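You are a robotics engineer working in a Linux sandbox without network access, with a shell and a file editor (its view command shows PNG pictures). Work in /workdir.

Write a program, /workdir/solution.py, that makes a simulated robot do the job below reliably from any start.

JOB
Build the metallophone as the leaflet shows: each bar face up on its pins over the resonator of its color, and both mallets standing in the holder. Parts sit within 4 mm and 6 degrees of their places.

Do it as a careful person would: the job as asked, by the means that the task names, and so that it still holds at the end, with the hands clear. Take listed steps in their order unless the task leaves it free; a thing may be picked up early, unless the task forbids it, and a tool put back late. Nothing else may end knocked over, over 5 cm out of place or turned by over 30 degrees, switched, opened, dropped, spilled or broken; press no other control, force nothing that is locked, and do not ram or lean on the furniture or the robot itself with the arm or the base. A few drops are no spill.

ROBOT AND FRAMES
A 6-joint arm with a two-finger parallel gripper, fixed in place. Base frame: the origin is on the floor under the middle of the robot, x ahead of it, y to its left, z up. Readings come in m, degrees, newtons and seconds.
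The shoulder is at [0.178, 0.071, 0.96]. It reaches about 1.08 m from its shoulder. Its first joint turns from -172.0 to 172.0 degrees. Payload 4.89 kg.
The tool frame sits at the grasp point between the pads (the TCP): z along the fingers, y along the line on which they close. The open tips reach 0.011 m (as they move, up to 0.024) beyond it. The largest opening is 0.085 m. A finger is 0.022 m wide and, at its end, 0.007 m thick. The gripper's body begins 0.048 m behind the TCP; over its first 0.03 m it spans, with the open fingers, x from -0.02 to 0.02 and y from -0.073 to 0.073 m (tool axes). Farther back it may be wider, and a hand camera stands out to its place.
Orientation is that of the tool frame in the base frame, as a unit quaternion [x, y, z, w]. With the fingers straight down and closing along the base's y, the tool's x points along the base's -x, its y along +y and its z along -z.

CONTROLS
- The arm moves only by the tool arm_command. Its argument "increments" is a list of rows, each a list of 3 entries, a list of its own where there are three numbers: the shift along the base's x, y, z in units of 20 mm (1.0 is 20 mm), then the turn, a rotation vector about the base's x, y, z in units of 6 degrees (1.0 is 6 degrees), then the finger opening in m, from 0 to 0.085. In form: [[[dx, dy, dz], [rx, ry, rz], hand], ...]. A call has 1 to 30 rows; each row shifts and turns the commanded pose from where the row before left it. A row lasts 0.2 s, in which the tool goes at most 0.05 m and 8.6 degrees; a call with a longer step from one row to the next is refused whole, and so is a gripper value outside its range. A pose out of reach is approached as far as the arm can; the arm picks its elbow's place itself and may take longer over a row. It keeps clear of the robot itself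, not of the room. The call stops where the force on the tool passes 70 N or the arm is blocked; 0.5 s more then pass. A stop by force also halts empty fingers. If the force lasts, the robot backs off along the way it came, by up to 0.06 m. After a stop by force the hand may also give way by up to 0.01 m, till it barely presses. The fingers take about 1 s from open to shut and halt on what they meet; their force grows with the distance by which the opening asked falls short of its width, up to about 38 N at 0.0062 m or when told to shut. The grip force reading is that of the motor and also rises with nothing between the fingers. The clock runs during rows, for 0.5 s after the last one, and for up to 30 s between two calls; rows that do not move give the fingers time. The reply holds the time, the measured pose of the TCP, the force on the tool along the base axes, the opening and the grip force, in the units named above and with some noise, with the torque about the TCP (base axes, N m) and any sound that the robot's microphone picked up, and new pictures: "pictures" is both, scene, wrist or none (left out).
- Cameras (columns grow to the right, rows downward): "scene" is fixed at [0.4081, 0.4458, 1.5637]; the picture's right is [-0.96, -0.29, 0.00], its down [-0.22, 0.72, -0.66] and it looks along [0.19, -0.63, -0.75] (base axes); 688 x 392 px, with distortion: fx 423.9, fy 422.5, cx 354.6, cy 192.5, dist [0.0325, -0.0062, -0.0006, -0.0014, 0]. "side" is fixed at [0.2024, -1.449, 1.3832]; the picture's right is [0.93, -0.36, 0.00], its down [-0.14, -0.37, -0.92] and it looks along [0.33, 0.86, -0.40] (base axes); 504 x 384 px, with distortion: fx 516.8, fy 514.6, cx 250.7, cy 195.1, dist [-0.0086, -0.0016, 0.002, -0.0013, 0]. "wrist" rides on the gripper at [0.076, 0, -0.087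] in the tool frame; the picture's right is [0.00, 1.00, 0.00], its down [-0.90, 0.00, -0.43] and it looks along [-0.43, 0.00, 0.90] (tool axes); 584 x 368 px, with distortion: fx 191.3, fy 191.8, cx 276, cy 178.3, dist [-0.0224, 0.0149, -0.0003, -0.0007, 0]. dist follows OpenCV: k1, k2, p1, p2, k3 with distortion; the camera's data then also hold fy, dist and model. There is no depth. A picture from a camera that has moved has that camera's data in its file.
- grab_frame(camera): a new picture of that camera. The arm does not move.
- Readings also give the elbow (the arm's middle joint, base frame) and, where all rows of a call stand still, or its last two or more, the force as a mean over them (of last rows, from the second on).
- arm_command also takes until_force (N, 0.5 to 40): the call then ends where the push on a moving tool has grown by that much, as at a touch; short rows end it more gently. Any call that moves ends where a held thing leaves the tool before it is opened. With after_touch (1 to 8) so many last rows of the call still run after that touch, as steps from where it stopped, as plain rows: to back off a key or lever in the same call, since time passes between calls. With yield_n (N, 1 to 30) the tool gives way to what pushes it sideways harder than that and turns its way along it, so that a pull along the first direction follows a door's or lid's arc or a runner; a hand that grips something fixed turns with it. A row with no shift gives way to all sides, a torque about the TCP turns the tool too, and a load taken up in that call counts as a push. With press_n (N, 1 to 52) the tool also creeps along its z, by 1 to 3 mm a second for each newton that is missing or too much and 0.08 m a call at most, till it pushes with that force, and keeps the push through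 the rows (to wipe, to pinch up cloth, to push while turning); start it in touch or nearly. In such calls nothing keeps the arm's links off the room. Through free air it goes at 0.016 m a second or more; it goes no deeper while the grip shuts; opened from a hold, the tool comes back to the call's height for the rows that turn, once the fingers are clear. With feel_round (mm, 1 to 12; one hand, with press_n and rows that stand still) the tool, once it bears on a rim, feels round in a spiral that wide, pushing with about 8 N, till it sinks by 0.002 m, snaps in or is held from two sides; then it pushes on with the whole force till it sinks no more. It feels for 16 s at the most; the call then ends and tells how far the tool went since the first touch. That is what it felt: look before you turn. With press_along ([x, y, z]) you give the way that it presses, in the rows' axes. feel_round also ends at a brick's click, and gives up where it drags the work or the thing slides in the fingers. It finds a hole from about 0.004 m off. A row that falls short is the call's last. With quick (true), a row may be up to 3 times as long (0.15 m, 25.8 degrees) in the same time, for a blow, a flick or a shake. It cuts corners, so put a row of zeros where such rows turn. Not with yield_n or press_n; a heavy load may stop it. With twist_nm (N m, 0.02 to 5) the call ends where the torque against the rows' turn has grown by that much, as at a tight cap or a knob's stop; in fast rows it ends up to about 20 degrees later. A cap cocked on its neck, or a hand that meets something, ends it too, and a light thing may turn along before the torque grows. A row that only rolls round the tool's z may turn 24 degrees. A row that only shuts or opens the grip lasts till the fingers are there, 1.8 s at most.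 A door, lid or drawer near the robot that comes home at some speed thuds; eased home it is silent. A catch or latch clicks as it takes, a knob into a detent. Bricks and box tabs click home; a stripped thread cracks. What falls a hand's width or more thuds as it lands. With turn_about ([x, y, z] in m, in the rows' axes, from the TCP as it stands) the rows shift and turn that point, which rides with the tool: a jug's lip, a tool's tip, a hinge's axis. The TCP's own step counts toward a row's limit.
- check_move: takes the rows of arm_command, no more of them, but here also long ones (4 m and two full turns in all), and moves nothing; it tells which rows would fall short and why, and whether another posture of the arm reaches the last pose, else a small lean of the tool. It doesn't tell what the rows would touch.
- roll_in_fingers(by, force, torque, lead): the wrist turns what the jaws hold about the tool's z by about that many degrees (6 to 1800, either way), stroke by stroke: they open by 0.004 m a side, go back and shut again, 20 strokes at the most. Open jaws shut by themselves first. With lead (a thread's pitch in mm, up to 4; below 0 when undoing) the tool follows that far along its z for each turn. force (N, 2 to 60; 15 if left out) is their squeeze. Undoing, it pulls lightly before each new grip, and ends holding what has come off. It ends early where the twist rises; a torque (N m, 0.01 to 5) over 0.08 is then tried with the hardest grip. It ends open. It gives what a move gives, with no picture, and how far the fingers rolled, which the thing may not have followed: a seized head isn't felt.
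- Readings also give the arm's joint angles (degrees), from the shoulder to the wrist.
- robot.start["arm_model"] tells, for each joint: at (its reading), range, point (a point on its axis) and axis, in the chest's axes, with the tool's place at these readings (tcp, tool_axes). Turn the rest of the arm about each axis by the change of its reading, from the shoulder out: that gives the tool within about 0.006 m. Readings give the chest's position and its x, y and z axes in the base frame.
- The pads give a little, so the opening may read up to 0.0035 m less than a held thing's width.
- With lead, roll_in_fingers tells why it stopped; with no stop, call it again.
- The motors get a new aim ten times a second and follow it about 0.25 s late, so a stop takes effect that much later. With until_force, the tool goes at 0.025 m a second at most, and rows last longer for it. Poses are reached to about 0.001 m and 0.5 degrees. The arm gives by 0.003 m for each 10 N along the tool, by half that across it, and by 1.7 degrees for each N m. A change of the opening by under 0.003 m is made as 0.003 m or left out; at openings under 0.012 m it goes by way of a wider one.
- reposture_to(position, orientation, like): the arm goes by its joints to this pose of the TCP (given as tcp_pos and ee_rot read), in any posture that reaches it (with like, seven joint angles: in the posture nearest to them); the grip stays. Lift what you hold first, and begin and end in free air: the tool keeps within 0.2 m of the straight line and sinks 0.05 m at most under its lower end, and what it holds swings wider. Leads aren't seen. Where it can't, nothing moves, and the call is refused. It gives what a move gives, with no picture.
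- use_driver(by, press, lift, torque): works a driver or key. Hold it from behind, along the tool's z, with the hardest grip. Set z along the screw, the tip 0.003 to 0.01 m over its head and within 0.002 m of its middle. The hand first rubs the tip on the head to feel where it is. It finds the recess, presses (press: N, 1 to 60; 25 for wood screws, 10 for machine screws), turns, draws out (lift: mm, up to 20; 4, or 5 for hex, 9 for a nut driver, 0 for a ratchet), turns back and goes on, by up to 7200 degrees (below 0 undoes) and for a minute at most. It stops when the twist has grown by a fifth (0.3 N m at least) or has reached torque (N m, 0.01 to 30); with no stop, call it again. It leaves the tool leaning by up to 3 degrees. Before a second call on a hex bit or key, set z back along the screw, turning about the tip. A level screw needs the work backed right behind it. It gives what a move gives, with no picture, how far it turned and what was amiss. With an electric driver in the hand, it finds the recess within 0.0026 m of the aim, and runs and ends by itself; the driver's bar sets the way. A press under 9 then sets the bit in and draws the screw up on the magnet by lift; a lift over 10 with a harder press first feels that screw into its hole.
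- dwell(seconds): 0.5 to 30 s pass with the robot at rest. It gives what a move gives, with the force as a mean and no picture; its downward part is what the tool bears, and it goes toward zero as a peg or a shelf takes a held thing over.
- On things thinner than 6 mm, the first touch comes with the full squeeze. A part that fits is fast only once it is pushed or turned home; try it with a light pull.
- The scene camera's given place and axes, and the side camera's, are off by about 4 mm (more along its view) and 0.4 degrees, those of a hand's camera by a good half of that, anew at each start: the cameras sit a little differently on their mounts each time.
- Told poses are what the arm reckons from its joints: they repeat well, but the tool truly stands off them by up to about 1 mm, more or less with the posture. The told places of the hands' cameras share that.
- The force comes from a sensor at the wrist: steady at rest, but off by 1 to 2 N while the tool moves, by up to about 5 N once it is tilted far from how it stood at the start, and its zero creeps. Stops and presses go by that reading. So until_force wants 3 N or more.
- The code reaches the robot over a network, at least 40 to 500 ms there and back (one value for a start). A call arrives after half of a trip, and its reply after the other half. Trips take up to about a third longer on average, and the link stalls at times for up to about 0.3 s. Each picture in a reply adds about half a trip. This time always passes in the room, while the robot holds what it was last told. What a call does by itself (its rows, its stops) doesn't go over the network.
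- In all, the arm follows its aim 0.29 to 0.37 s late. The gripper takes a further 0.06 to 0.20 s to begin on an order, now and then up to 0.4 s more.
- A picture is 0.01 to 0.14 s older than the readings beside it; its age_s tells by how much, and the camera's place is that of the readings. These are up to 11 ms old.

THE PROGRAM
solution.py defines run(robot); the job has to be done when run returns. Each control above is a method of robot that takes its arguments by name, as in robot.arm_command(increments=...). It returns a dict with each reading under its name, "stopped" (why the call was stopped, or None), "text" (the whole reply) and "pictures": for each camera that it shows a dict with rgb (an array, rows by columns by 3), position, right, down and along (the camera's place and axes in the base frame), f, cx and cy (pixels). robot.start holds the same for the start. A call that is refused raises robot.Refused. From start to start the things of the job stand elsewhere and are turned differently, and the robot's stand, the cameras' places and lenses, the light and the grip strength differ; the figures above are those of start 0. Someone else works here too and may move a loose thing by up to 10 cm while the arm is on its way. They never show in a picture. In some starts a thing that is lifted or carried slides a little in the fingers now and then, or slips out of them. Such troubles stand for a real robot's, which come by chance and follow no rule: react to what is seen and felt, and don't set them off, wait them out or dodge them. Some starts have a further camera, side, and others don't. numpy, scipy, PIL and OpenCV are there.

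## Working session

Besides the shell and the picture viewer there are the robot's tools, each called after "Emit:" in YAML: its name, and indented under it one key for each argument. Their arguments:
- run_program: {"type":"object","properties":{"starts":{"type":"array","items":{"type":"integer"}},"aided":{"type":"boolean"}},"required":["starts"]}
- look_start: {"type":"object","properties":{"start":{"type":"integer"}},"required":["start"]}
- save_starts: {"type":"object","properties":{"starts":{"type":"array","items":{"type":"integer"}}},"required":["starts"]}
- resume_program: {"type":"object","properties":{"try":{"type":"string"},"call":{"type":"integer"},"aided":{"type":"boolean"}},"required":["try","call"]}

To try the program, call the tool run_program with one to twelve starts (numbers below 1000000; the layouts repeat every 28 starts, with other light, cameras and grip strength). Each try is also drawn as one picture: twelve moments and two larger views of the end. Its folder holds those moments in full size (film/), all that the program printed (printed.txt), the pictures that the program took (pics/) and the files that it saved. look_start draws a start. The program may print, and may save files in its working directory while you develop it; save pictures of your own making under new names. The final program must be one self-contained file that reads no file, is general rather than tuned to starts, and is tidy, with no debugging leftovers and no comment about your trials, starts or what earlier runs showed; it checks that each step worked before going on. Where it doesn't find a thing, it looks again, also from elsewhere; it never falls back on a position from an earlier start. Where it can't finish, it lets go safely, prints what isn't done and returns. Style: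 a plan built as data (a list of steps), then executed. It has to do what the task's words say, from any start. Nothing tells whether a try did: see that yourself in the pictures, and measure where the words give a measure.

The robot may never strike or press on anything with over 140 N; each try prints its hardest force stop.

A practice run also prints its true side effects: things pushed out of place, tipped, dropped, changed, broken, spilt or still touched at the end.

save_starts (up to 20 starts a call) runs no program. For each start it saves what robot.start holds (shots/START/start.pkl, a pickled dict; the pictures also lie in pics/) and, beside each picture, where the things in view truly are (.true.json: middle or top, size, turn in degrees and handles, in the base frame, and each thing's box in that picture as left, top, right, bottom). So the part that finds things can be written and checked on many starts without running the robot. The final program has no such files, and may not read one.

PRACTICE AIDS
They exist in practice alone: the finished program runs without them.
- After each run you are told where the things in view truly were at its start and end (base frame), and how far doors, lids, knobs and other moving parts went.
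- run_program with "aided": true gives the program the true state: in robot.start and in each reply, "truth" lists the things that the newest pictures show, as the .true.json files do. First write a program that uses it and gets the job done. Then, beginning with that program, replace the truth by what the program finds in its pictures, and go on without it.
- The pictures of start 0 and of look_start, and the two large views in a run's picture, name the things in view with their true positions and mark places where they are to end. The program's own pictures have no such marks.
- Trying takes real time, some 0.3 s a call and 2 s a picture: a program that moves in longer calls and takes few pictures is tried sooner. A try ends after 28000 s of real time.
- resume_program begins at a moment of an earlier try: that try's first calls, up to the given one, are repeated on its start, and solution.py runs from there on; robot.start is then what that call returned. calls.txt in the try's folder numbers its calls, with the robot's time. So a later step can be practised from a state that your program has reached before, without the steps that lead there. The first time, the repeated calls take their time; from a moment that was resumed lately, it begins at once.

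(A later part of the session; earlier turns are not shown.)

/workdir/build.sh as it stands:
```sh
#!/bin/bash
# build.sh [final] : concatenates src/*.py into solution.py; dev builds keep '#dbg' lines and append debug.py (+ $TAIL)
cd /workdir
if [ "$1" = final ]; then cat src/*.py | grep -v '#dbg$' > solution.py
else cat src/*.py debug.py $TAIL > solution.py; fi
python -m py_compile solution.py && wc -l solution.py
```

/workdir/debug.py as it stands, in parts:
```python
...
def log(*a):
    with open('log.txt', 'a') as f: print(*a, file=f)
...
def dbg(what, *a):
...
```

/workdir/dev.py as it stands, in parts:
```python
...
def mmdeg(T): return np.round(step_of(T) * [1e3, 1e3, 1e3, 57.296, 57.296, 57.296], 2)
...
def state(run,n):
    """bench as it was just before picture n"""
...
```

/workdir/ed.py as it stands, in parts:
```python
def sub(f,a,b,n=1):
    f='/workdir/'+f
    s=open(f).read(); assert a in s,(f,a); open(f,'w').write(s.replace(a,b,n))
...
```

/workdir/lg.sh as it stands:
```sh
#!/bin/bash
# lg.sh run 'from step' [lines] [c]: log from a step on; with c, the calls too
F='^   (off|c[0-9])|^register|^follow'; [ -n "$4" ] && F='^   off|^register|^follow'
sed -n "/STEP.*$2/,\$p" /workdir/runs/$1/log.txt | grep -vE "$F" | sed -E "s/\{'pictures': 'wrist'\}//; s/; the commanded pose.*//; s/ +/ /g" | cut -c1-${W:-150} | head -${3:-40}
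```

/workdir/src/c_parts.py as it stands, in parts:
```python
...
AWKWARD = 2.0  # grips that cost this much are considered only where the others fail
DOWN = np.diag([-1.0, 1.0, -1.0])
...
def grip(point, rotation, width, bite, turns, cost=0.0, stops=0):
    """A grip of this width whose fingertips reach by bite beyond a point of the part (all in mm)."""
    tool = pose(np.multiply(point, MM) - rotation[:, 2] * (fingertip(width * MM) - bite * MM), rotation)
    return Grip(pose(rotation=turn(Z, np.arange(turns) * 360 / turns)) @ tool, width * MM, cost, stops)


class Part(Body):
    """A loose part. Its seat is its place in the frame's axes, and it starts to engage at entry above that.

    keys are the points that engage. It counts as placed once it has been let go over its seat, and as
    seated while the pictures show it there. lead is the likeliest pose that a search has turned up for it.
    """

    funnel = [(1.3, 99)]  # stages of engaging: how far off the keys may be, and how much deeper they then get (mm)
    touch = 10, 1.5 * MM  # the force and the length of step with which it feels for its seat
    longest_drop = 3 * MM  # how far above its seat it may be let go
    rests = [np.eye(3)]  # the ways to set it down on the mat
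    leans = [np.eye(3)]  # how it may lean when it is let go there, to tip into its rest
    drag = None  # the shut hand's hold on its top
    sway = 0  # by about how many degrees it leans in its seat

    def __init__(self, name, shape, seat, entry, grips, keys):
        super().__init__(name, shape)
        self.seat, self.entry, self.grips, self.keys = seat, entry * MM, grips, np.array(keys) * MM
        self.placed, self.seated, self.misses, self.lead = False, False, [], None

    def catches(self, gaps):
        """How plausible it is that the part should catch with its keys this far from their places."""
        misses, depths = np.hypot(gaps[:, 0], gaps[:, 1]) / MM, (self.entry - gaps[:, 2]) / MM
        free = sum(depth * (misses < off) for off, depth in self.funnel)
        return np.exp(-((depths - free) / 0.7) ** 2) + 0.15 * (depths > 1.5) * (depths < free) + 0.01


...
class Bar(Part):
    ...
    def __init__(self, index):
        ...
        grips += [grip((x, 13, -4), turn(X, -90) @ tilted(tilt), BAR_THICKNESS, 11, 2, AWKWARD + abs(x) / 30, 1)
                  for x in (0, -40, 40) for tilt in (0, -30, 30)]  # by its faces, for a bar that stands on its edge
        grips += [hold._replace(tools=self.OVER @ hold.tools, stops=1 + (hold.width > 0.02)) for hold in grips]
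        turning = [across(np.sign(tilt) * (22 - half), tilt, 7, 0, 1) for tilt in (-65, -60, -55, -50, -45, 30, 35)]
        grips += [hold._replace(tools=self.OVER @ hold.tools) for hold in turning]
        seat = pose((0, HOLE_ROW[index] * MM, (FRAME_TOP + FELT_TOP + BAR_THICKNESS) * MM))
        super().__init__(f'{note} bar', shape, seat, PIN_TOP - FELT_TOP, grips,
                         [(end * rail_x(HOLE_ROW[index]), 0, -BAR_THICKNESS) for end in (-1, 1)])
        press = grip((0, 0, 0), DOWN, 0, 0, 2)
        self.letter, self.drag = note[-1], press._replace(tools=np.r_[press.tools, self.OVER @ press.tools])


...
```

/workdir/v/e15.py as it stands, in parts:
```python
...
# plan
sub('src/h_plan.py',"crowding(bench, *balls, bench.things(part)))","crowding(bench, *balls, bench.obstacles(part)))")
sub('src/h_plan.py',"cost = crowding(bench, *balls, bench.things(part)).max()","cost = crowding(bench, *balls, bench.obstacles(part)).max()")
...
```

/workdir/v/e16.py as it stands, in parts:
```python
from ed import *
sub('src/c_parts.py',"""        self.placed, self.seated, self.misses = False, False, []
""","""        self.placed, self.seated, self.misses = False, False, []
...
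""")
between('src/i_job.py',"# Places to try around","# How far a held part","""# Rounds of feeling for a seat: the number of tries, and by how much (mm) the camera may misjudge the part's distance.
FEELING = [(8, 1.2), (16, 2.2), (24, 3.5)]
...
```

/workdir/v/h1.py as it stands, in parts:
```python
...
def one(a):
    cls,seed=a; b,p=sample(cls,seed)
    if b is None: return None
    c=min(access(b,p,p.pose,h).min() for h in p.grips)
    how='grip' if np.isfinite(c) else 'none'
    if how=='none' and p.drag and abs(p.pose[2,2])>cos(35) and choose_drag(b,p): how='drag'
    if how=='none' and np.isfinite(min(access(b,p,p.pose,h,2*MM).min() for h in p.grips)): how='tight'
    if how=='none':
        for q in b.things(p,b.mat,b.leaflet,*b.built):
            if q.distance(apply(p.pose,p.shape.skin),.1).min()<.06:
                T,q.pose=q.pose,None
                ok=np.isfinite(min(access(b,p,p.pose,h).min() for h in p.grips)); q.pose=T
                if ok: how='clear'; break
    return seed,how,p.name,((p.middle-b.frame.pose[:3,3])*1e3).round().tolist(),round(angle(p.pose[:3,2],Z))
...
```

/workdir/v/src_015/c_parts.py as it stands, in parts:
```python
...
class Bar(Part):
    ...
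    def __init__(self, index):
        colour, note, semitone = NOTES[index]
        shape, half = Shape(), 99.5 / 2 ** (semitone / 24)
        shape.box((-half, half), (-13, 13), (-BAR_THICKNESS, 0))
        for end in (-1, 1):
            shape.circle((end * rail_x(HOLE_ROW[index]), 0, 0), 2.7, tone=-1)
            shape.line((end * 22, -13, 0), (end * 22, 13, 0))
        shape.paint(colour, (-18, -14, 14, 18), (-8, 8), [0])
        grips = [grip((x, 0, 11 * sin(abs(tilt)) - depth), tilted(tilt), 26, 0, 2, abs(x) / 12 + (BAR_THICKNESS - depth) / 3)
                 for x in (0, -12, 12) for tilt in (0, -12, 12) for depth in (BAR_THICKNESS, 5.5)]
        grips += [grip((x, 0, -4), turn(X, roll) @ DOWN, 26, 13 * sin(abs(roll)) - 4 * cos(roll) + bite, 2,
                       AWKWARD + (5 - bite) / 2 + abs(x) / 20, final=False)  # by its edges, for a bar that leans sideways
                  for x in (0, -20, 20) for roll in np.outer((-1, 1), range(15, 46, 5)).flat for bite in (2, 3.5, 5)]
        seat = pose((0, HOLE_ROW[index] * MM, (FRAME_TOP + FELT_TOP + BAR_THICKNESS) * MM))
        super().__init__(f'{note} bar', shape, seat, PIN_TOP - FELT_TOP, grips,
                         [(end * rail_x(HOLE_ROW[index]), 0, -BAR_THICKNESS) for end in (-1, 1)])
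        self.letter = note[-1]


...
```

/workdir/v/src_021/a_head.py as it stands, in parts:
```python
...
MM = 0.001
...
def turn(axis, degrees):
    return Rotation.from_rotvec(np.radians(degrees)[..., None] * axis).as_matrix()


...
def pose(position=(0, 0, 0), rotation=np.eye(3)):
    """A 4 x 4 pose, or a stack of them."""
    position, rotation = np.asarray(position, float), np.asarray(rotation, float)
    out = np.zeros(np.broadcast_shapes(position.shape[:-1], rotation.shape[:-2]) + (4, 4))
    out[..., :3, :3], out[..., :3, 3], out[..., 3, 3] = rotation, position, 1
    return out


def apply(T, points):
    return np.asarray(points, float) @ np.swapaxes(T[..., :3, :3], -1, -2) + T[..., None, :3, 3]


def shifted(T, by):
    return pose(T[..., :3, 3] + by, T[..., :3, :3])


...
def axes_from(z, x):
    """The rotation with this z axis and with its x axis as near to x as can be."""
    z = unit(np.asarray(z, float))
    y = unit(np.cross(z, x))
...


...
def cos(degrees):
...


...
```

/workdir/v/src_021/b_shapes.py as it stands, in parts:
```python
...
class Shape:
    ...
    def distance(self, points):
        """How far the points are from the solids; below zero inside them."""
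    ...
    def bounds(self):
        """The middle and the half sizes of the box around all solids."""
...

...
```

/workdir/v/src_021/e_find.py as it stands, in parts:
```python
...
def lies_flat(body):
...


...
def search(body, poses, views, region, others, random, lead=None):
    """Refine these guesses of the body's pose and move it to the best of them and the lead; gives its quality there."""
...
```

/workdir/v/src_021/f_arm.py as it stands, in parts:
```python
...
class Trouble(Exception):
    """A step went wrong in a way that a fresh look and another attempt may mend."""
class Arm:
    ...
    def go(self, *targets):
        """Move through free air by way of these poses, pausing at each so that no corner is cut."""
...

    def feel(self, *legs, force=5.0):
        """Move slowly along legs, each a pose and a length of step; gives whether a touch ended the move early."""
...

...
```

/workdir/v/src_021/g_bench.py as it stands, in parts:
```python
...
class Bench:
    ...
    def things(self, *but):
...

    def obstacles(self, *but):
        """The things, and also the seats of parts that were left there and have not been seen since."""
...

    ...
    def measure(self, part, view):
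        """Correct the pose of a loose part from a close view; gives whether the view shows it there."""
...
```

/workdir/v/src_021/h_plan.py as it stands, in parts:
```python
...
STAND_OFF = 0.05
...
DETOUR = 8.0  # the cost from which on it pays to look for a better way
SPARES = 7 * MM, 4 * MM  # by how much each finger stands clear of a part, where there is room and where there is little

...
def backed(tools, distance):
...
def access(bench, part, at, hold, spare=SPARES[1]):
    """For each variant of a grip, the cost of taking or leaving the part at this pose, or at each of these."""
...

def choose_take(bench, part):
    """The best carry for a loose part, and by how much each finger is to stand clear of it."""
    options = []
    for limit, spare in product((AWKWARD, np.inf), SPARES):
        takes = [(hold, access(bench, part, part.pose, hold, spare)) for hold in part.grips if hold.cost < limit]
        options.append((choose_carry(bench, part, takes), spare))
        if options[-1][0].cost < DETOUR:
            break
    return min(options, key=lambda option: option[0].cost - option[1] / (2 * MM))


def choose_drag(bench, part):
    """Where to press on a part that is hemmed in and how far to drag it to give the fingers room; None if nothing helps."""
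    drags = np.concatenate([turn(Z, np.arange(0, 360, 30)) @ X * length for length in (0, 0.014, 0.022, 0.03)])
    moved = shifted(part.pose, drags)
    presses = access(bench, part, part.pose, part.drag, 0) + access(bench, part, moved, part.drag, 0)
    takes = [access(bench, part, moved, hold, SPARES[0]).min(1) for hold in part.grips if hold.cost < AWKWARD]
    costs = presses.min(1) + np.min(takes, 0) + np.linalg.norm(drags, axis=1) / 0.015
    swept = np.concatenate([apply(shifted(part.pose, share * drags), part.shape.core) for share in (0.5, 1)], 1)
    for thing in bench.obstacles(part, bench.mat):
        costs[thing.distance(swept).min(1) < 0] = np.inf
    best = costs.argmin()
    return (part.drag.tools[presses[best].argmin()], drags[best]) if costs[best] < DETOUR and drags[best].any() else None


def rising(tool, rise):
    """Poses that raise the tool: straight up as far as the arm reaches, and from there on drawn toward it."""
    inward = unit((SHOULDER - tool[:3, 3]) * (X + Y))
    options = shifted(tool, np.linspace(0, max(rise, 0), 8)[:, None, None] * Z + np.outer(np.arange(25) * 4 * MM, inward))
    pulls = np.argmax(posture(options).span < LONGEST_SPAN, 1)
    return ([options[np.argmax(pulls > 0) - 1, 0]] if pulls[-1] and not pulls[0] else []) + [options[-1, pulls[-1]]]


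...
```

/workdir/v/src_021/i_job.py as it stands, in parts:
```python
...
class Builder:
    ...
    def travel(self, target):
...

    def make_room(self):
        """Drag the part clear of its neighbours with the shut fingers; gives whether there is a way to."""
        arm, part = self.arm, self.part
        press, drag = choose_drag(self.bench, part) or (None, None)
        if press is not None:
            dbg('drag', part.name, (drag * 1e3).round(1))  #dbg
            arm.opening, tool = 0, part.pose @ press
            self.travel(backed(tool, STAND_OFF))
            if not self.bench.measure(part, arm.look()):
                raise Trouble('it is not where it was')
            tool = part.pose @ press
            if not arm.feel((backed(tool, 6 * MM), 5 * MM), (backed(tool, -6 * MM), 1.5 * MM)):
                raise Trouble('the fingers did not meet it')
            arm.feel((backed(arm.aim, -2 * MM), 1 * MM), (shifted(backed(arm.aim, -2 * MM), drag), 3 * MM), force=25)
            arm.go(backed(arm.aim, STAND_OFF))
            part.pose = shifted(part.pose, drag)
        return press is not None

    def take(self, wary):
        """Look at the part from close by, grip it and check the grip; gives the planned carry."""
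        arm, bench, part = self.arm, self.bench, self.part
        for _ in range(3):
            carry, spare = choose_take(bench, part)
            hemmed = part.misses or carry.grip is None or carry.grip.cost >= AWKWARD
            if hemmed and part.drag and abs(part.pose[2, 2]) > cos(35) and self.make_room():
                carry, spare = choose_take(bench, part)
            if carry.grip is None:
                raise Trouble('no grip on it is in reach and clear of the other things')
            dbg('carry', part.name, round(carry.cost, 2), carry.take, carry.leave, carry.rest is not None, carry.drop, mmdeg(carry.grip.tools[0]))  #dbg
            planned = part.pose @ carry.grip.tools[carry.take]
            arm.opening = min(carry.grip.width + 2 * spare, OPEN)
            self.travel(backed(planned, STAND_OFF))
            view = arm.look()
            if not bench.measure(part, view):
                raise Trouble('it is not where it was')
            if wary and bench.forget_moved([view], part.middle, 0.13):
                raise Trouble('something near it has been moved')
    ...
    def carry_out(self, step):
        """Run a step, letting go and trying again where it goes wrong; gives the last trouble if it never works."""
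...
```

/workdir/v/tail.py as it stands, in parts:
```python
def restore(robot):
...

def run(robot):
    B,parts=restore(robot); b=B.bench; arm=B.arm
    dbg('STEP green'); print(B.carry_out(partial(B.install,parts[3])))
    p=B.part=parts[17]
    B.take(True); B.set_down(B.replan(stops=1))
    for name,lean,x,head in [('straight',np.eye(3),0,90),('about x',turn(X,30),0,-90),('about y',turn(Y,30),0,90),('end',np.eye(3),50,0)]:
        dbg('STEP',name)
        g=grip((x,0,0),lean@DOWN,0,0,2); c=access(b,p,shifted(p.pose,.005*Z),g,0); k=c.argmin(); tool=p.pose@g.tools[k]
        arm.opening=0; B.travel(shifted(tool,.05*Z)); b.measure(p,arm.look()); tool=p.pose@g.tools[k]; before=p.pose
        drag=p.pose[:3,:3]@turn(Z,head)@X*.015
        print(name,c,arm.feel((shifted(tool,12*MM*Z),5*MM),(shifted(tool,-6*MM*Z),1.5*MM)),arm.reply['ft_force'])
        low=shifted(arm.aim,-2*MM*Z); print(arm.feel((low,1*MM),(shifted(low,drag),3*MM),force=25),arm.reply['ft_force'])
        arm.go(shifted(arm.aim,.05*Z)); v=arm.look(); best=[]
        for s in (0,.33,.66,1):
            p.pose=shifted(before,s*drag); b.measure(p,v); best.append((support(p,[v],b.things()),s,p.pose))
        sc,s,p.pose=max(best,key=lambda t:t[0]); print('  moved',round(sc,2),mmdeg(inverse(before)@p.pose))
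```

View /workdir/v/a.png

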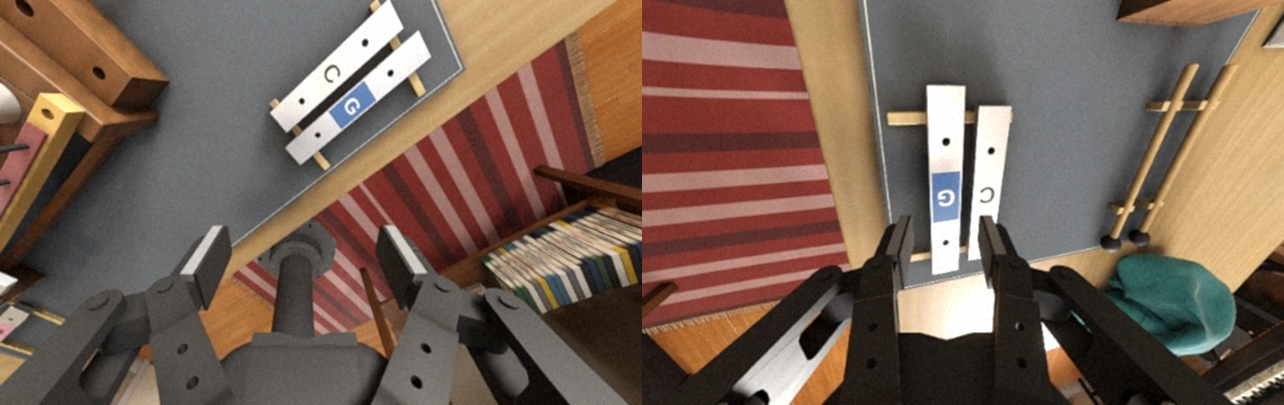

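```bash
cd /workdir; python3 - <<'EOF'
from ed import *
import re
def cut(f,a,b):
    s=open(f).read(); i=s.index(a); j=s.index(b,i); open(f,'w').write(s[:i]+s[j:])
cut('src/h_plan.py','def choose_drag','def rising')
cut('src/i_job.py','    def make_room','    def take')
sub('src/i_job.py',"""            hemmed = part.misses or carry.grip is None or carry.grip.cost >= AWKWARD
            if hemmed and part.drag and abs(part.pose[2, 2]) > cos(35) and self.make_room():
                carry, spare = choose_take(bench, part)
""","")
sub('src/c_parts.py',"""    drag = None  # the shut hand's hold on its top
""","")
sub('src/c_parts.py',"""        press = grip((0, 0, 0), DOWN, 0, 0, 2)
        self.letter, self.drag = note[-1], press._replace(tools=np.r_[press.tools, self.OVER @ press.tools])
""","""        self.letter = note[-1]
""")
sub('src/h_plan.py',"SPARES = 7 * MM, 4 * MM  # by how much each finger stands clear of a part, where there is room and where there is little","SPARES = 7 * MM, 4 * MM, 1.6 * MM  # by how much each finger stands clear of a part, as far as there is room")
s=open('v/h1.py').read()
s=s.replace("""    if how=='none' and p.drag and abs(p.pose[2,2])>cos(35) and choose_drag(b,p): how='drag'
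""","").replace("2*MM).min()","1.6*MM).min()")
open('v/h1.py','w').write(s)
EOF
cat > v/d1.py <<'EOF'
from dev import *
import time
n=int(re.search(r'pic(\d+)',[l for l in open('runs/014_start0/log.txt') if ' c251 ' in l][0]).group(1))
b,v=state('014_start0',n); p=b.part; print(n,b.mat.pose[:3,0]@b.frame.pose[:3,1])
if b.mat.pose[:3, 0] @ b.frame.pose[:3, 1] < 0: b.mat.pose = b.mat.pose @ pose(rotation=turn(Z, 180))
print(b.measure(p,v)); P=p.pose; q=b.parts[17]
for dx in (-3,-1.5,0,1,2,4,6,8,10):
    p.pose=shifted(P,dx*MM*X); t=time.time(); c,s=choose_take(b,p)
    print(round((q.pose[0,3]-p.pose[0,3])*1e3-26,1),round(c.cost,1),s,c.grip and (c.grip.cost,mmdeg(c.grip.tools[c.take])),c.rest is None,round(time.time()-t,1))
EOF
export OMP_NUM_THREADS=1; python3 v/d1.py; grep -n ' c24[5-9] \| c25[01] ' runs/014_start0/log.txt | cut -c1-140; sed -n '247,252p' runs/014_start0/calls.txt
```

```text
86 -0.9999912865622117
True
13.2 1.9 0.004 (0.0, array([  0.  ,   0.  ,  16.03,   0.  , 180.  ,   0.  ])) True 0.2
11.7 1.8 0.0016 (0.0, array([  0.  ,   0.  ,  16.03,   0.  , 180.  ,   0.  ])) True 0.3
10.2 2.0 0.0016 (0.0, array([  0.  ,   0.  ,  16.03,   0.  , 180.  ,   0.  ])) True 0.3
9.2 8.2 0.007 (2.75, array([  0.  ,  -5.44,  16.32,   0.  , 178.46,  23.49])) False 10.6
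8.2 8.2 0.007 (2.75, array([  0.  ,  -5.44,  16.32,   0.  , 178.46,  23.49])) False 9.7
6.2 8.5 0.007 (3.5, array([  0.  ,  -5.83,  17.77,   0.  , 178.46,  23.49])) False 8.3
4.2 8.5 0.007 (3.5, array([  0.  ,  -5.83,  17.77,   0.  , 178.46,  23.49])) False 5.7
2.2 8.5 0.007 (3.5, array([  0.  ,  -5.83,  17.77,   0.  , 178.46,  23.49])) False 3.7
0.2 8.5 0.007 (3.5, array([  0.  ,  -5.83,  17.77,   0.  , 178.46,  23.49])) False 3.7
560:   c245 t=606.9 n=10 p=[ 587.3 -533.5  914.2] f=[0.3, 0.7, 0.3] w=84.8 g=0.1    
562:   c246 t=607.9 n=1 p=[ 587.3 -533.5  914.1] f=[-0.1, 0.7, 0.1] w=84.8 g=0.0 {'pictures': 'wrist'}   pic84
563:   c247 t=614.7 n=30 p=[ 561.1 -521.2  911.2] f=[0.2, 0.6, 1.0] w=84.8 g=0.0    
565:   c248 t=617.3 n=9 p=[ 552.4 -518.   909.2] f=[0.3, 0.3, 0.8] w=84.8 g=0.1    
567:   c249 t=618.4 n=1 p=[ 552.8 -518.1  909.3] f=[0.2, 0.6, 0.7] w=84.8 g=0.2 {'pictures': 'wrist'}   pic85
572:   c250 t=630.0 n=21 p=[ 552.8 -596.6  828.3] f=[-0.2, 0.7, 1.2] w=40.4 g=0.1    
574:   c251 t=631.0 n=1 p=[ 552.8 -596.6  828.2] f=[0.2, 0.8, 1.1] w=40.4 g=0.0 {'pictures': 'wrist'}   pic86
247 614.7 s arm_command
248 617.3 s arm_command
249 618.4 s arm_command
250 630.0 s arm_command
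251 631.0 s arm_command
252 635.2 s arm_command
```

```bash
cd /workdir; python3 v/mk.py 014_start0 86; python3 - <<'EOF'
s=open('/workdir/v/tail.py').read()
s=s[:s.index('def run(robot)')]+'''
def run(robot):
    B,parts=restore(robot); b=B.bench; arm=B.arm
    b.mat.pose = b.mat.pose @ pose(rotation=turn(Z, 180))
    dbg('STEP G'); print(B.carry_out(partial(B.install,parts[14])))
'''
open('/workdir/v/tail.py','w').write(s)
EOF
TAIL=v/tail.py ./build.sh
```

```text
1870 solution.py
```

Emit:
resume_program:
  try: "014_start0"
  call: 251

```text
start 0: the program ran to its end; ended at 657 s after 12 calls; force stops 0; side effects: none; picture: runs/023_start0/film.png
truly, at the start (base frame, m): pin rail middle [0.56, -0.27, 0.765], turned -90.0 degrees; pin rail middle [0.615, -0.27, 0.765], turned -90.0 degrees; low c tone bar middle [0.718, 0.06, 0.76], turned -90.0 degrees; red resonator middle [0.728, -0.566, 0.788], turned -90.0 degrees; d tone bar middle [0.55, 0.06, 0.76], turned -90.0 degrees; orange resonator middle [0.668, -0.626, 0.784], turned -90.0 degrees; e tone bar middle [0.83, 0.06, 0.76], turned -90.0 degrees; yellow resonator middle [0.728, -0.686, 0.78], turned -90.0 degrees; f tone bar middle [0.606, 0.06, 0.76], turned -90.0 degrees; green resonator middle [0.668, -0.506, 0.778], turned -90.0 degrees; g tone bar middle [0.55, -0.6, 0.76], turned -90.0 degrees; blue resonator middle [0.656, -0.685, 0.775], turned -157.0 degrees; a tone bar middle [0.763, 0.073, 0.76], turned -87.0 degrees; purple resonator middle [0.739, -0.633, 0.772], turned -125.0 degrees; b tone bar middle [0.662, 0.06, 0.76], turned -90.0 degrees; pink resonator middle [0.668, -0.566, 0.769], turned -90.0 degrees
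truly, at the end (base frame, m): pin rail middle [0.704, -0.252, 0.841], turned -87.0 degrees; pin rail middle [0.796, -0.251, 0.841], turned -93.0 degrees; low c tone bar middle [0.749, -0.112, 0.846], turned 0.0 degrees; red resonator middle [0.749, -0.112, 0.798], turned -59.0 degrees; d tone bar middle [0.75, -0.15, 0.846], turned 0.0 degrees; orange resonator middle [0.75, -0.152, 0.802], turned -77.0 degrees; e tone bar middle [0.75, -0.192, 0.846], turned 0.0 degrees; yellow resonator middle [0.751, -0.192, 0.806], turned -126.0 degrees; f tone bar middle [0.75, -0.232, 0.846], turned 0.0 degrees; green resonator middle [0.75, -0.233, 0.808], turned -106.0 degrees; g tone bar middle [0.75, -0.272, 0.846], turned 0.0 degrees; blue resonator middle [0.751, -0.272, 0.811], turned 176.0 degrees; a tone bar middle [0.763, 0.073, 0.76], turned -87.0 degrees; purple resonator middle [0.751, -0.312, 0.814], turned -168.0 degrees; b tone bar middle [0.662, 0.06, 0.76], turned -90.0 degrees; pink resonator middle [0.751, -0.352, 0.817], turned -76.0 degrees
None
```

```bash
cd /workdir; W=170 ./lg.sh 023_start0 G 12 c; echo "SPARES=SPARES[:2]" >> v/tail.py; TAIL=v/tail.py ./build.sh
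```

```text
STEP G
carry G bar 1.9 0 0 False 0.0015 [ 0. 0. 16.03 0. 180. 0. ]
 c1 t=634.2 n=9 p=[ 570.3 -597.5 829.6] f=[-0.3, 0.9, 0.6] w=29.5 g=0.0 
 c2 t=635.2 n=1 p=[ 570.3 -597.6 829.6] f=[-0.2, 0.6, 1.0] w=29.5 g=0.0 pic1
measure G bar [0.85 1.02] [-0.31 0.39 0.23 -0. 0. -0.01]
 c3 t=638.5 n=12 p=[ 570.6 -597.7 782.4] f=[-1.2, 1.1, 5.0] w=29.5 g=0.1 {'until_force': 5.0} 
 c4 t=640.1 n=2 p=[ 571.2 -597.8 782.6] f=[1.4, -0.2, 4.1] w=26.0 g=37.4 
 c5 t=644.3 n=17 p=[ 751.1 -270.3 908.3] f=[-0.3, 0.6, -0.4] w=26.0 g=37.8 
 c6 t=645.3 n=1 p=[ 751. -270.7 908.4] f=[-0.2, 0.3, -0.5] w=26.0 g=38.3 pic2
watch [0.83 0.75 0.75 0.75 0.75 0.74] [-0.24 -0.03 -0.02 0. -0. -0.02] keys [[-0.4, -0.1, 39.1], [-0.4, -0.6, 39.4]]
 c7 t=647.7 n=4 p=[ 751.9 -270.4 890. ] f=[-0.2, 1.2, -0.8] w=26.0 g=37.9 {'until_force': 5.0} 
 c8 t=648.7 n=1 p=[ 751.8 -270.3 890.2] f=[-0.4, 0.6, -0.1] w=26.0 g=37.8 pic3
1871 solution.py
```

Emit:
resume_program:
  try: "014_start0"
  call: 251

```text
start 0: the program ran to its end; ended at 951 s after 105 calls; force stops 0; side effects: none; picture: runs/024_start0/film.png
truly, at the start (base frame, m): pin rail middle [0.56, -0.27, 0.765], turned -90.0 degrees; pin rail middle [0.615, -0.27, 0.765], turned -90.0 degrees; low c tone bar middle [0.718, 0.06, 0.76], turned -90.0 degrees; red resonator middle [0.728, -0.566, 0.788], turned -90.0 degrees; d tone bar middle [0.55, 0.06, 0.76], turned -90.0 degrees; orange resonator middle [0.668, -0.626, 0.784], turned -90.0 degrees; e tone bar middle [0.83, 0.06, 0.76], turned -90.0 degrees; yellow resonator middle [0.728, -0.686, 0.78], turned -90.0 degrees; f tone bar middle [0.606, 0.06, 0.76], turned -90.0 degrees; green resonator middle [0.668, -0.506, 0.778], turned -90.0 degrees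; g tone bar middle [0.55, -0.6, 0.76], turned -90.0 degrees; blue resonator middle [0.656, -0.685, 0.775], turned -157.0 degrees; a tone bar middle [0.763, 0.073, 0.76], turned -87.0 degrees; purple resonator middle [0.739, -0.633, 0.772], turned -125.0 degrees; b tone bar middle [0.662, 0.06, 0.76], turned -90.0 degrees; pink resonator middle [0.668, -0.566, 0.769], turned -90.0 degrees
truly, at the end (base frame, m): pin rail middle [0.704, -0.252, 0.841], turned -86.0 degrees; pin rail middle [0.796, -0.251, 0.841], turned -93.0 degrees; low c tone bar middle [0.749, -0.112, 0.846], turned 0.0 degrees; red resonator middle [0.75, -0.112, 0.798], turned -59.0 degrees; d tone bar middle [0.75, -0.151, 0.846], turned 0.0 degrees; orange resonator middle [0.75, -0.152, 0.802], turned -78.0 degrees; e tone bar middle [0.75, -0.192, 0.846], turned 0.0 degrees; yellow resonator middle [0.751, -0.192, 0.806], turned -126.0 degrees; f tone bar middle [0.749, -0.232, 0.846], turned 0.0 degrees; green resonator middle [0.75, -0.232, 0.808], turned -106.0 degrees; g tone bar middle [0.75, -0.272, 0.846], turned 0.0 degrees; blue resonator middle [0.75, -0.272, 0.811], turned 176.0 degrees; a tone bar middle [0.763, 0.073, 0.76], turned -87.0 degrees; purple resonator middle [0.751, -0.312, 0.814], turned -168.0 degrees; b tone bar middle [0.662, 0.06, 0.76], turned -90.0 degrees; pink resonator middle [0.751, -0.352, 0.817], turned -76.0 degrees
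None
```

```bash
cd /workdir; W=170 ./lg.sh 024_start0 G 45 c
```

```text
STEP G
carry G bar 8.18 0 0 True 0.0085 [ 0. -5.44 16.32 0. 178.46 23.49]
 c1 t=639.2 n=7 p=[ 552.3 -598.3 828.8] f=[-0.2, 0.6, 0.9] w=40.4 g=0.0 
 c2 t=640.2 n=1 p=[ 552.2 -598.5 828.2] f=[-0.4, 0.9, 0.8] w=40.4 g=0.0 pic1
measure G bar [0.85 0.85] [-0.01 0.4 0.2 -0. 0. 0.11]
 c3 t=643.7 n=13 p=[ 565.8 -598.1 780.3] f=[-0.4, 0.6, 1.2] w=40.4 g=0.1 {'until_force': 5.0} 
 c4 t=645.6 n=2 p=[ 564.9 -599. 787.7] f=[0.4, 0.0, 2.6] w=0.0 g=25.8 stopped in row 2: the held thing left the tool
TROUBLE the fingers did not get hold of it
 c5 t=647.2 n=2 p=[ 564.7 -598.8 786.7] f=[0.2, 0.7, 1.2] w=7.9 g=0.0 
 c6 t=648.4 n=2 p=[ 551.8 -599.3 834.7] f=[-0.1, 0.9, 1.0] w=7.9 g=0.1 
TROUBLE the arm stopped on its way (it fell short)
 c7 t=649.5 n=2 p=[ 552.1 -599.4 835.6] f=[-0.2, 1.6, 0.4] w=7.9 g=0.0 
 c8 t=650.7 n=2 p=[ 539.2 -599.5 882.9] f=[0.6, 0.5, 0.4] w=7.9 g=0.0 
 c9 t=652.5 n=5 p=[ 577. -608. 914.7] f=[-0.4, 0.4, 0.4] w=85.2 g=0.1 
 c10 t=653.5 n=1 p=[ 577. -608.2 914.8] f=[-0.9, 0.0, 0.6] w=85.2 g=0.0 pic2
 c11 t=656.1 n=9 p=[ 539.8 -597.5 912. ] f=[0.8, 1.0, 1.0] w=85.2 g=0.0 
 c12 t=657.1 n=1 p=[ 539.9 -597.5 912. ] f=[0.9, 0.8, 0.8] w=85.2 g=0.0 pic3
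 c13 t=660.0 n=10 p=[ 575. -585.6 914.8] f=[-0.2, 0.5, 0.5] w=85.2 g=0.0 
 c14 t=660.9 n=1 p=[ 574.9 -585.6 914.7] f=[0.0, 0.7, 0.2] w=85.2 g=0.0 pic4
 c15 t=667.8 n=30 p=[ 547.7 -573.9 911. ] f=[0.4, 0.2, 0.8] w=85.2 g=0.1 
 c16 t=670.4 n=9 p=[ 539.9 -570.5 909.8] f=[0.0, 0.6, 0.0] w=85.2 g=0.0 
 c17 t=671.4 n=1 p=[ 540.1 -570.4 909.7] f=[0.1, 0.3, 0.0] w=85.2 g=0.0 pic5
verify G bar 0.42 2.7 [-0.11 -0.57 -2.47 -2.8 -0.19 -0.29] False
find G bar 1.08 [-169.2 -347.5 10.6] 0.0 0
carry G bar 8.88 1 0 True 0.0085 [ 0. 5.83 17.77 0. 178.46 -23.49]
 c18 t=684.1 n=30 p=[ 558.1 -588. 883. ] f=[-0.2, 0.3, 0.8] w=40.4 g=0.1 
 c19 t=688.0 n=15 p=[ 564.2 -596.9 830.7] f=[0.3, 0.6, 1.1] w=40.4 g=0.1 
 c20 t=689.0 n=1 p=[ 564.1 -596.7 830.7] f=[0.2, 1.1, 1.1] w=40.4 g=0.0 pic6
measure G bar [0.8 0.77] [ 0.13 -0.19 1.04 8.15 -0.89 -0.04]
carry G bar 3.88 0 0 False 0.0015 [ 17. 0. 20.3 -0. -168. -0. ]
 c21 t=695.9 n=30 p=[ 572.4 -623.6 852.8] f=[0.2, 0.5, 0.5] w=40.4 g=0.1 
 c22 t=696.9 n=1 p=[ 571.2 -624.3 833.7] f=[0.1, 0.3, 0.6] w=40.4 g=0.0 
 c23 t=697.9 n=1 p=[ 571.3 -624.6 833.6] f=[0.7, 0.4, 0.9] w=40.4 g=0.2 pic7
measure G bar [0.79 0.8 ] [-0.26 0.23 -0.48 -8.15 0.89 0.09]
carry G bar 8.51 1 0 True 0.0085 [ 0. 5.44 16.32 0. 178.46 -23.49]
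 c24 t=710.7 n=30 p=[ 564.2 -597. 850.3] f=[0.5, 0.9, 0.7] w=40.4 g=0.1 
 c25 t=711.6 n=1 p=[ 564.1 -597.1 829.5] f=[0.1, 0.7, 0.8] w=40.4 g=0.2 
 c26 t=712.6 n=1 p=[ 564. -597.1 829.5] f=[-0.1, 0.8, 1.0] w=40.4 g=0.1 pic8
measure G bar [0.81 0.76] [ 0.28 -0.36 0.57 8.31 -0.84 -0.03]
 c27 t=716.1 n=13 p=[ 573.4 -597.3 780.1] f=[-0.5, 0.8, 0.7] w=40.4 g=0.2 {'until_force': 5.0} 
 c28 t=717.9 n=2 p=[ 572.1 -597.9 786.8] f=[-4.8, 2.9, 13.8] w=13.7 g=37.7 
TROUBLE the fingers did not get hold of it
 c29 t=719.1 n=8 p=[ 573.1 -597.9 790.6] f=[-0.6, 0.8, 8.4] w=11.2 g=38.3 {'until_force': 5.0} stopped in row 3: the force on the tool changed by as much as was asked
 c30 t=721.4 n=2 p=[ 573.6 -597.9 792.5] f=[0.2, 0.7, 0.5] w=19.6 g=0.1 
 c31 t=722.6 n=2 p=[ 554. -596.8 831.8] f=[0.4, 1.0, 0.3] w=19.6 g=0.1 
```

```bash
cd /workdir; for r in 014_start10 014_start13 014_start25 014_start9 015_start49 015_start57 018_start32 020_start53 020_start85; do echo "== $r"; grep -E "^STEP|^find|TROUBLE" runs/$r/log.txt | awk '/^STEP/{s=$0} /^find/{f[$2 $3]=$0; if(t){print "   " $0; t=0}} /TROUBLE/{if(s!=ls && $0!~/frame/){split(s,a," "); print s, "|", $0, "|", f[a[4] a[5]]; t=1; ls=s}}' | cut -c1-190 | head -8; done; W=150 ./lg.sh 024_start0 G 80 | grep -v '^verify' | cut -c1-110 | sed -n 9,40p
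```

```text
== 014_start10
STEP fit the far mallet | TROUBLE it does not sit in its place | find far mallet 0.78 [  83.7 -346.4   16.3] 90.0
   find far mallet 0.2 [-238.5 -379.7   35.6] 81.6
== 014_start13
STEP fit the yellow resonator | TROUBLE it is not where it was | find yellow resonator 0.86 [ -21.7 -434.2   31.3] 0.0
   find yellow resonator 0.94 [  -2.1 -407.4   31.5] 0.0
STEP fit the near pin rail | TROUBLE the arm stopped on its way (stopped in row 5: the held thing left the tool; the commanded pose is now the measured one) | find near pin rail 0.83 [-190. 
   find near pin rail 0.97 [-191.6  -18.6   16. ] 0.0
STEP fit the far mallet | TROUBLE it does not sit in its place | find far mallet 0.71 [  83.5 -346.1   16.1] 90.0
   find far mallet 0.34 [ 14.8 -56.7  19.5] 90.0
== 014_start25
STEP fit the orange resonator | TROUBLE the arm stopped on its way (stopped in row 5: the held thing left the tool; the commanded pose is now the measured one) | find orange resonator 0.78 [
   find orange resonator 0.86 [ -86.3 -371.8   35.4] 0.0
STEP fit the near pin rail | TROUBLE it is not where it was | find near pin rail 0.83 [-256.6   20.4   -0.7] 90.0
   find near pin rail 0.89 [-136.1  -41.    15.8] 0.0
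STEP fit the far mallet | TROUBLE it does not go into its place | find far mallet 0.83 [  36.6 -345.8   14.9] 90.0
   find far mallet 0.89 [-184.8 -156.4    7.2] 90.0
== 014_start9
STEP fit the near mallet | TROUBLE it does not go into its place | find near mallet 0.77 [  36.5 -345.7   15. ] 90.0
   find near mallet 0.9 [-186.2 -156.7    8.3] 90.0
== 015_start49
STEP fit the orange resonator | TROUBLE the arm stopped on its way (stopped in row 6: the held thing left the tool; the commanded pose is now the measured one) | find orange resonator 0.87 [
   find orange resonator 0.86 [-175.7 -238.1   14.7] 86.6
STEP fit the pink resonator | TROUBLE the fingers did not get hold of it | find pink resonator 0.86 [ -82.2 -314.5   20.4] 0.0
   find pink resonator 0.9 [ -62.8 -249.3   19.3] 0.0
STEP fit the D bar | TROUBLE the arm stopped on its way (stopped in row 4: the held thing left the tool; the commanded pose is now the measured one) | find D bar 0.92 [-200.7  313.1   10. ] 
   find D bar 1.02 [-201.6  312.3   10.7] 0.0
STEP fit the A bar | TROUBLE the arm stopped on its way (stopped in row 5: the held thing left the tool; the commanded pose is now the measured one) | find A bar 0.8 [ 24.9 313.1   9.6] 0.0
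   find A bar 1.01 [ 11.4 311.6  10.5] 0.0
== 015_start57
STEP fit the blue resonator | TROUBLE the arm stopped on its way (stopped in row 9: the held thing left the tool; the commanded pose is now the measured one) | find blue resonator 0.77 [ -82
   find blue resonator 0.92 [ -69.3 -366.7   25.5] 0.0
STEP fit the near mallet | TROUBLE it does not sit in its place | find near mallet 0.72 [  37.  -345.8   14. ] 90.0
   find near mallet 0.76 [-30.5 -59.9  13.2] 90.0
== 018_start32
STEP fit the pink resonator | TROUBLE it is not where it was | find pink resonator 0.52 [ 135.7 -160.8   11.2] 56.3
   find pink resonator 0.8 [-82.4 116.1  15.1] 82.7
== 020_start53
STEP fit the E bar | TROUBLE the fingers did not get hold of it | find E bar 0.6 [-225.5 -338.5   18.4] 85.1 1
   find E bar 0.34 [-233.9 -276.4   14.7] 99.6 0
== 020_start85
STEP fit the B bar | TROUBLE the arm stopped on its way (stopped in row 6: the held thing left the tool; the commanded pose is now the measured one) | find B bar 0.91 [-87.5 311.8  11.2] 0.0
   find B bar 1.19 [-74.9 311.5  10.7] 0.0 0
STEP fit the high C bar | TROUBLE the arm stopped on its way (stopped in row 13: the held thing left the tool; the commanded pose is now the measured one) | find high C bar 1.04 [-143.9 -347
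   find high C bar 1.1 [ -62.6 -234.3    3.4] 1.8 0
STEP inspect the instrument | TROUBLE the fingers did not get hold of it | 
   find near mallet 0.59 [-32.3 372.4   8.4] 87.9 0
carry G bar 3.88 0 0 False 0.0015 [ 17. 0. 20.3 -0. -168. -0. ]
measure G bar [0.79 0.8 ] [-0.26 0.23 -0.48 -8.15 0.89 0.09]
carry G bar 8.51 1 0 True 0.0085 [ 0. 5.44 16.32 0. 178.46 -23.49]
measure G bar [0.81 0.76] [ 0.28 -0.36 0.57 8.31 -0.84 -0.03]
TROUBLE the fingers did not get hold of it
check high C bar 0.23
find G bar 1.21 [-164.2 -347.6 10.6] 0.0 0
find high C bar 1.11 [-134.1 -348.4 10.7] 0.0 0
carry G bar 9.67 0 0 True 0.0085 [ 0. -5.83 17.77 0. 178.46 23.49]
measure G bar [0.86 0.88] [-0.18 0.3 0.12 -0. 0. 0.1 ]
TROUBLE the fingers did not get hold of it
check high C bar 0.18
find G bar 1.07 [-153.5 -347.8 10.6] 0.0 0
find high C bar 1.09 [-126.2 -348.4 9.9] 0.0 0
carry G bar 9.4 1 0 True 0.0085 [ 0. 5.83 17.77 0. 178.46 -23.49]
measure G bar [0.79 0.76] [ 0.29 0.05 0.49 8.56 -0.18 -0.07]
carry G bar 10.02 0 0 True 0.0085 [ 20. -5.83 17.77 0. 178.46 23.49]
measure G bar [0.69 0.7 ] [-0.51 0.22 -0.38 -8.57 0.18 -0.01]
carry G bar 9.33 1 0 True 0.0085 [ 0. 5.83 17.77 0. 178.46 -23.49]
measure G bar [0.81 0.76] [ 0.45 -0.23 0.76 8.43 -0.37 0.01]
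TROUBLE the fingers did not get hold of it
check high C bar 0.28
find G bar 1.21 [-147.8 -348.6 10.5] 0.0 0
carry G bar 9.46 0 0 True 0.0085 [ 0. -5.83 17.77 0. 178.46 23.49]
measure G bar [0.85 0.87] [-0.18 0.18 0.13 -0. 0. 0.1 ]
TROUBLE the fingers did not get hold of it
check high C bar 0.22
find G bar 1.19 [-136.5 -348.8 10.2] 0.0 0
find high C bar 1.12 [-105.3 -347.6 3.6] 0.0 0
carry G bar 2.58 0 0 False 0.0015 [ 5. 0. 20.3 -0. -168. -0. ]
measure G bar [0.85 1.01] [-0.11 -0.09 0.53 -0. 0. -0.02]
watch [0.89 0.82 0.82 0.82 0.81 0.81] [-0.3 0.05 -0.08 -0.03 0. 0.1 ] keys [[0.1, 1.0, 40.1], [0.1, 0.6, 40.6]
```

```bash
cd /workdir; sed -n '/^def lies_flat/,/^def fit_level/p' src/e_find.py; grep -n "def levelled" -A16 src/*.py | head -30; sed -n 1,200p src/a_head.py | grep -n "^def " 
```

```text
def lies_flat(body):
    return levelled(body) is not None and angle(body.pose[2, :3], levelled(body)[2, :3]) < 0.5


def fit_level(body, views, others, reaches, rise):
src/e_find.py:190:def levelled(body, stances=None):
src/e_find.py-191-    """The body's pose laid exactly into the stance that it is nearest to; None if it is near none."""
src/e_find.py-192-    now, ups = body.pose[2, :3], np.array(stances or body.stances)[:, 2]
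src/e_find.py-193-    if body.rolls:
src/e_find.py-194-        ups = np.c_[np.outer(np.hypot(ups[:, 0], ups[:, 1]), unit(now[:2])), ups[:, 2]]
src/e_find.py-195-    up = ups[np.argmax(ups @ now)]
src/e_find.py-196-    rotation = body.pose[:3, :3] @ turn(unit(np.cross(up, now)), angle(up, now))
src/e_find.py-197-    return pose(body.middle - rotation @ body.shape.bounds[0], rotation) if angle(up, now) < 20 else None
src/e_find.py-198-
src/e_find.py-199-
src/e_find.py-200-def lies_flat(body):
src/e_find.py-201-    return levelled(body) is not None and angle(body.pose[2, :3], levelled(body)[2, :3]) < 0.5
src/e_find.py-202-
src/e_find.py-203-
src/e_find.py-204-def fit_level(body, views, others, reaches, rise):
src/e_find.py-205-    """Fit a body that stays level, and whose height may be off by rise (mm)."""
src/e_find.py-206-    body.pose = levelled(body)
23:def unit(v):
27:def turn(axis, degrees):
31:def rotvec(rotation):
35:def pose(position=(0, 0, 0), rotation=np.eye(3)):
43:def apply(T, points):
47:def shifted(T, by):
51:def nudge(step):
56:def step_of(T):
60:def axes_from(z, x):
67:def sin(degrees):
71:def cos(degrees):
75:def angle(a, b):
```

```bash
cd /workdir; python3 - <<'EOF'
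from ed import *
sub('src/h_plan.py','''def choose_take(bench, part):
    """The best carry for a loose part, and by how much each finger is to stand clear of it."""
    options = []
    for limit, spare in product((AWKWARD, np.inf), SPARES):
        takes = [(hold, access(bench, part, part.pose, hold, spare)) for hold in part.grips if hold.cost < limit]
''','''def usable_grips(part):
    """The grips that can get hold of the part as it lies: a flat one slips out of jaws that close aslant."""
    flat = not part.rolls and lies_flat(part)
    return [hold for hold in part.grips if not flat or abs((part.pose @ hold.tools[0])[2, 1]) < 0.1]


def choose_take(bench, part):
    """The best carry for a loose part, and by how much each finger is to stand clear of it."""
    options = []
    for limit, spare in product((AWKWARD, np.inf), SPARES):
        takes = [(hold, access(bench, part, part.pose, hold, spare)) for hold in usable_grips(part) if hold.cost < limit]
''')
sub('src/h_plan.py','''def rising(tool, rise):''','''def choose_shove(bench, part):
    """A bar whose end the shut fingers can swing aside to make room at the part, and their poses before and after."""
    best, skin = (np.inf, None, None), apply(part.pose, part.shape.skin)
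    for bar in bench.things(*bench.built):
        if bar.letter and abs(bar.pose[2, 2]) > cos(10) and bar.distance(skin).min() < 0.02:
            before, level, half = bar.pose, pose(bar.middle, axes_from(Z, bar.pose[:3, 0])), bar.shape.bounds[1] / MM
            for end, side, degrees in product((-1, 1), (-1, 1), (7, 11)):
                pivot = level @ pose(-end * half * X * MM)
                swing = pivot @ pose(rotation=turn(Z, -end * side * degrees)) @ inverse(pivot)
                corners = [grip((half + np.abs(hand @ (11, 7.4, 0)) + (-lap, 4, 0)) * (end, side, 0), hand, 0, 2.5, 1)
                           for hand in turn(Z, (0, 90, 180, 270)) @ DOWN for lap in (5, 11)]
                costs = np.array([access(bench, bar, np.array([level, swing @ level]), hold, 0).sum() for hold in corners])
                swept = apply(swing @ before, bar.shape.core)
                if np.isfinite(costs.min()) and all(thing.distance(swept).min() > 0 for thing in bench.obstacles(bar, bench.mat, part)):
                    bar.pose = swing @ before
                    cost = costs.min() + min(access(bench, part, part.pose, hold).min() for hold in usable_grips(part))
                    bar.pose, start = before, level @ corners[costs.argmin()].tools[0]
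                    best = min(best, (cost, bar, (start, swing @ start)), key=lambda option: option[0])
    return best[1:]


def rising(tool, rise):''')
sub('src/i_job.py','''    def take(self, wary):''','''    def make_room(self):
        """If it helps, push one end of a bar aside so that the fingers get at the part in work."""
        arm, (bar, way) = self.arm, choose_shove(self.bench, self.part)
        if bar:
            dbg('shove', bar.name)  #dbg
            arm.opening, self.source = 0, self.part.middle
            self.travel(backed(way[0], STAND_OFF))
            if not arm.feel((backed(way[0], 6 * MM), 5 * MM), (way[0], 2 * MM)):
                arm.feel((way[1], 3 * MM), force=12)
            arm.go(backed(arm.aim, STAND_OFF))
            bar.pose = None

    def take(self, wary):''')
sub('src/i_job.py','''            if carry.grip is None:
                raise Trouble('no grip on it''','''            if carry.grip is None:
                self.make_room()
                raise Trouble('no grip on it''')
EOF
cat > v/d1.py <<'EOF'
from dev import *
import time
b,v=state('014_start0',86); p=b.part
if b.mat.pose[:3, 0] @ b.frame.pose[:3, 1] < 0: b.mat.pose = b.mat.pose @ pose(rotation=turn(Z, 180))
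print(b.measure(p,v)); P=p.pose; q=b.parts[17]
for w in (p,q):
  for dx,dy in ((2,0),(6,0),(10,0),(10,10),(10,-6)):
    p.pose=shifted(P,np.array([dx,dy,0])*MM); t=time.time(); c,s=choose_take(b,w); t1=time.time(); bar,way=choose_shove(b,w)
    print(w.name,round((q.pose[0,3]-p.pose[0,3])*1e3-26,1),round(c.cost,1),round(t1-t,1),bar and (bar.name,mmdeg(inverse(bar.pose)@way[0]),(way[1]-way[0])[:3,3]),round(time.time()-t1,1))
EOF
export OMP_NUM_THREADS=1; python3 v/d1.py
```

```text
True
G bar 8.2 inf 0.4 ('G bar', array([-87.29,  24.4 ,  17.72,  -0.  , 180.  ,  -0.  ]), array([-0.0326,  0.0013,  0.    ])) 1.8
G bar 4.2 inf 0.4 ('G bar', array([-87.29,  24.4 ,  17.72,  -0.  , 180.  ,  -0.  ]), array([-0.0326,  0.0013,  0.    ])) 1.8
G bar 0.2 inf 0.4 ('G bar', array([-87.29,  24.4 ,  17.72,  -0.  , 180.  ,  -0.  ]), array([-0.0326,  0.0013,  0.    ])) 1.6
G bar 0.2 8.9 4.0 ('G bar', array([-87.29,  24.4 ,  17.72,  -0.  , 180.  ,  -0.  ]), array([-0.0326,  0.0013,  0.    ])) 1.3
G bar 0.2 inf 0.4 ('G bar', array([ 87.29,  24.4 ,  17.72,  -0.  , 180.  ,  -0.  ]), array([-0.0326, -0.0018,  0.    ])) 1.6
high C bar 8.2 inf 0.4 ('G bar', array([-87.29,  24.4 ,  17.72,  -0.  , 180.  ,  -0.  ]), array([-0.0326,  0.0013,  0.    ])) 1.9
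high C bar 4.2 inf 0.4 ('G bar', array([-87.29,  24.4 ,  17.72,  -0.  , 180.  ,  -0.  ]), array([-0.0326,  0.0013,  0.    ])) 1.9
high C bar 0.2 inf 0.4 ('G bar', array([-87.29,  24.4 ,  17.72,  -0.  , 180.  ,  -0.  ]), array([-0.0326,  0.0013,  0.    ])) 1.7
high C bar 0.2 inf 0.4 ('G bar', array([-87.29,  24.4 ,  17.72,  -0.  , 180.  ,  -0.  ]), array([-0.0326,  0.0013,  0.    ])) 1.2
high C bar 0.2 inf 0.4 ('G bar', array([ 87.29,  24.4 ,  17.72,  -0.  , 180.  ,  -0.  ]), array([-0.0326, -0.0018,  0.    ])) 1.7
```

```bash
cd /workdir; TAIL=v/tail.py ./build.sh; tail -3 solution.py
```

```text
1911 solution.py
    b.mat.pose = b.mat.pose @ pose(rotation=turn(Z, 180))
    dbg('STEP G'); print(B.carry_out(partial(B.install,parts[14])))
SPARES=SPARES[:2]
```

Emit:
resume_program:
  try: "014_start0"
  call: 251

```text
start 0: the program ran to its end; ended at 698 s after 27 calls; force stops 0; side effects: none; picture: runs/025_start0/film.png
truly, at the start (base frame, m): pin rail middle [0.56, -0.27, 0.765], turned -90.0 degrees; pin rail middle [0.615, -0.27, 0.765], turned -90.0 degrees; low c tone bar middle [0.718, 0.06, 0.76], turned -90.0 degrees; red resonator middle [0.728, -0.566, 0.788], turned -90.0 degrees; d tone bar middle [0.55, 0.06, 0.76], turned -90.0 degrees; orange resonator middle [0.668, -0.626, 0.784], turned -90.0 degrees; e tone bar middle [0.83, 0.06, 0.76], turned -90.0 degrees; yellow resonator middle [0.728, -0.686, 0.78], turned -90.0 degrees; f tone bar middle [0.606, 0.06, 0.76], turned -90.0 degrees; green resonator middle [0.668, -0.506, 0.778], turned -90.0 degrees; g tone bar middle [0.55, -0.6, 0.76], turned -90.0 degrees; blue resonator middle [0.656, -0.685, 0.775], turned -157.0 degrees; a tone bar middle [0.763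, 0.073, 0.76], turned -87.0 degrees; purple resonator middle [0.739, -0.633, 0.772], turned -125.0 degrees; b tone bar middle [0.662, 0.06, 0.76], turned -90.0 degrees; pink resonator middle [0.668, -0.566, 0.769], turned -90.0 degrees
truly, at the end (base frame, m): pin rail middle [0.704, -0.252, 0.841], turned -87.0 degrees; pin rail middle [0.796, -0.251, 0.841], turned -93.0 degrees; low c tone bar middle [0.749, -0.112, 0.846], turned 0.0 degrees; red resonator middle [0.749, -0.112, 0.798], turned -59.0 degrees; d tone bar middle [0.75, -0.15, 0.846], turned 0.0 degrees; orange resonator middle [0.75, -0.152, 0.802], turned -77.0 degrees; e tone bar middle [0.75, -0.192, 0.846], turned 0.0 degrees; yellow resonator middle [0.751, -0.192, 0.806], turned -126.0 degrees; f tone bar middle [0.75, -0.232, 0.846], turned 0.0 degrees; green resonator middle [0.75, -0.233, 0.808], turned -106.0 degrees; g tone bar middle [0.75, -0.272, 0.846], turned 0.0 degrees; blue resonator middle [0.75, -0.272, 0.811], turned 176.0 degrees; a tone bar middle [0.763, 0.073, 0.76], turned -87.0 degrees; purple resonator middle [0.751, -0.312, 0.814], turned -168.0 degrees; b tone bar middle [0.662, 0.06, 0.76], turned -90.0 degrees; pink resonator middle [0.751, -0.352, 0.817], turned -76.0 degrees
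None
```

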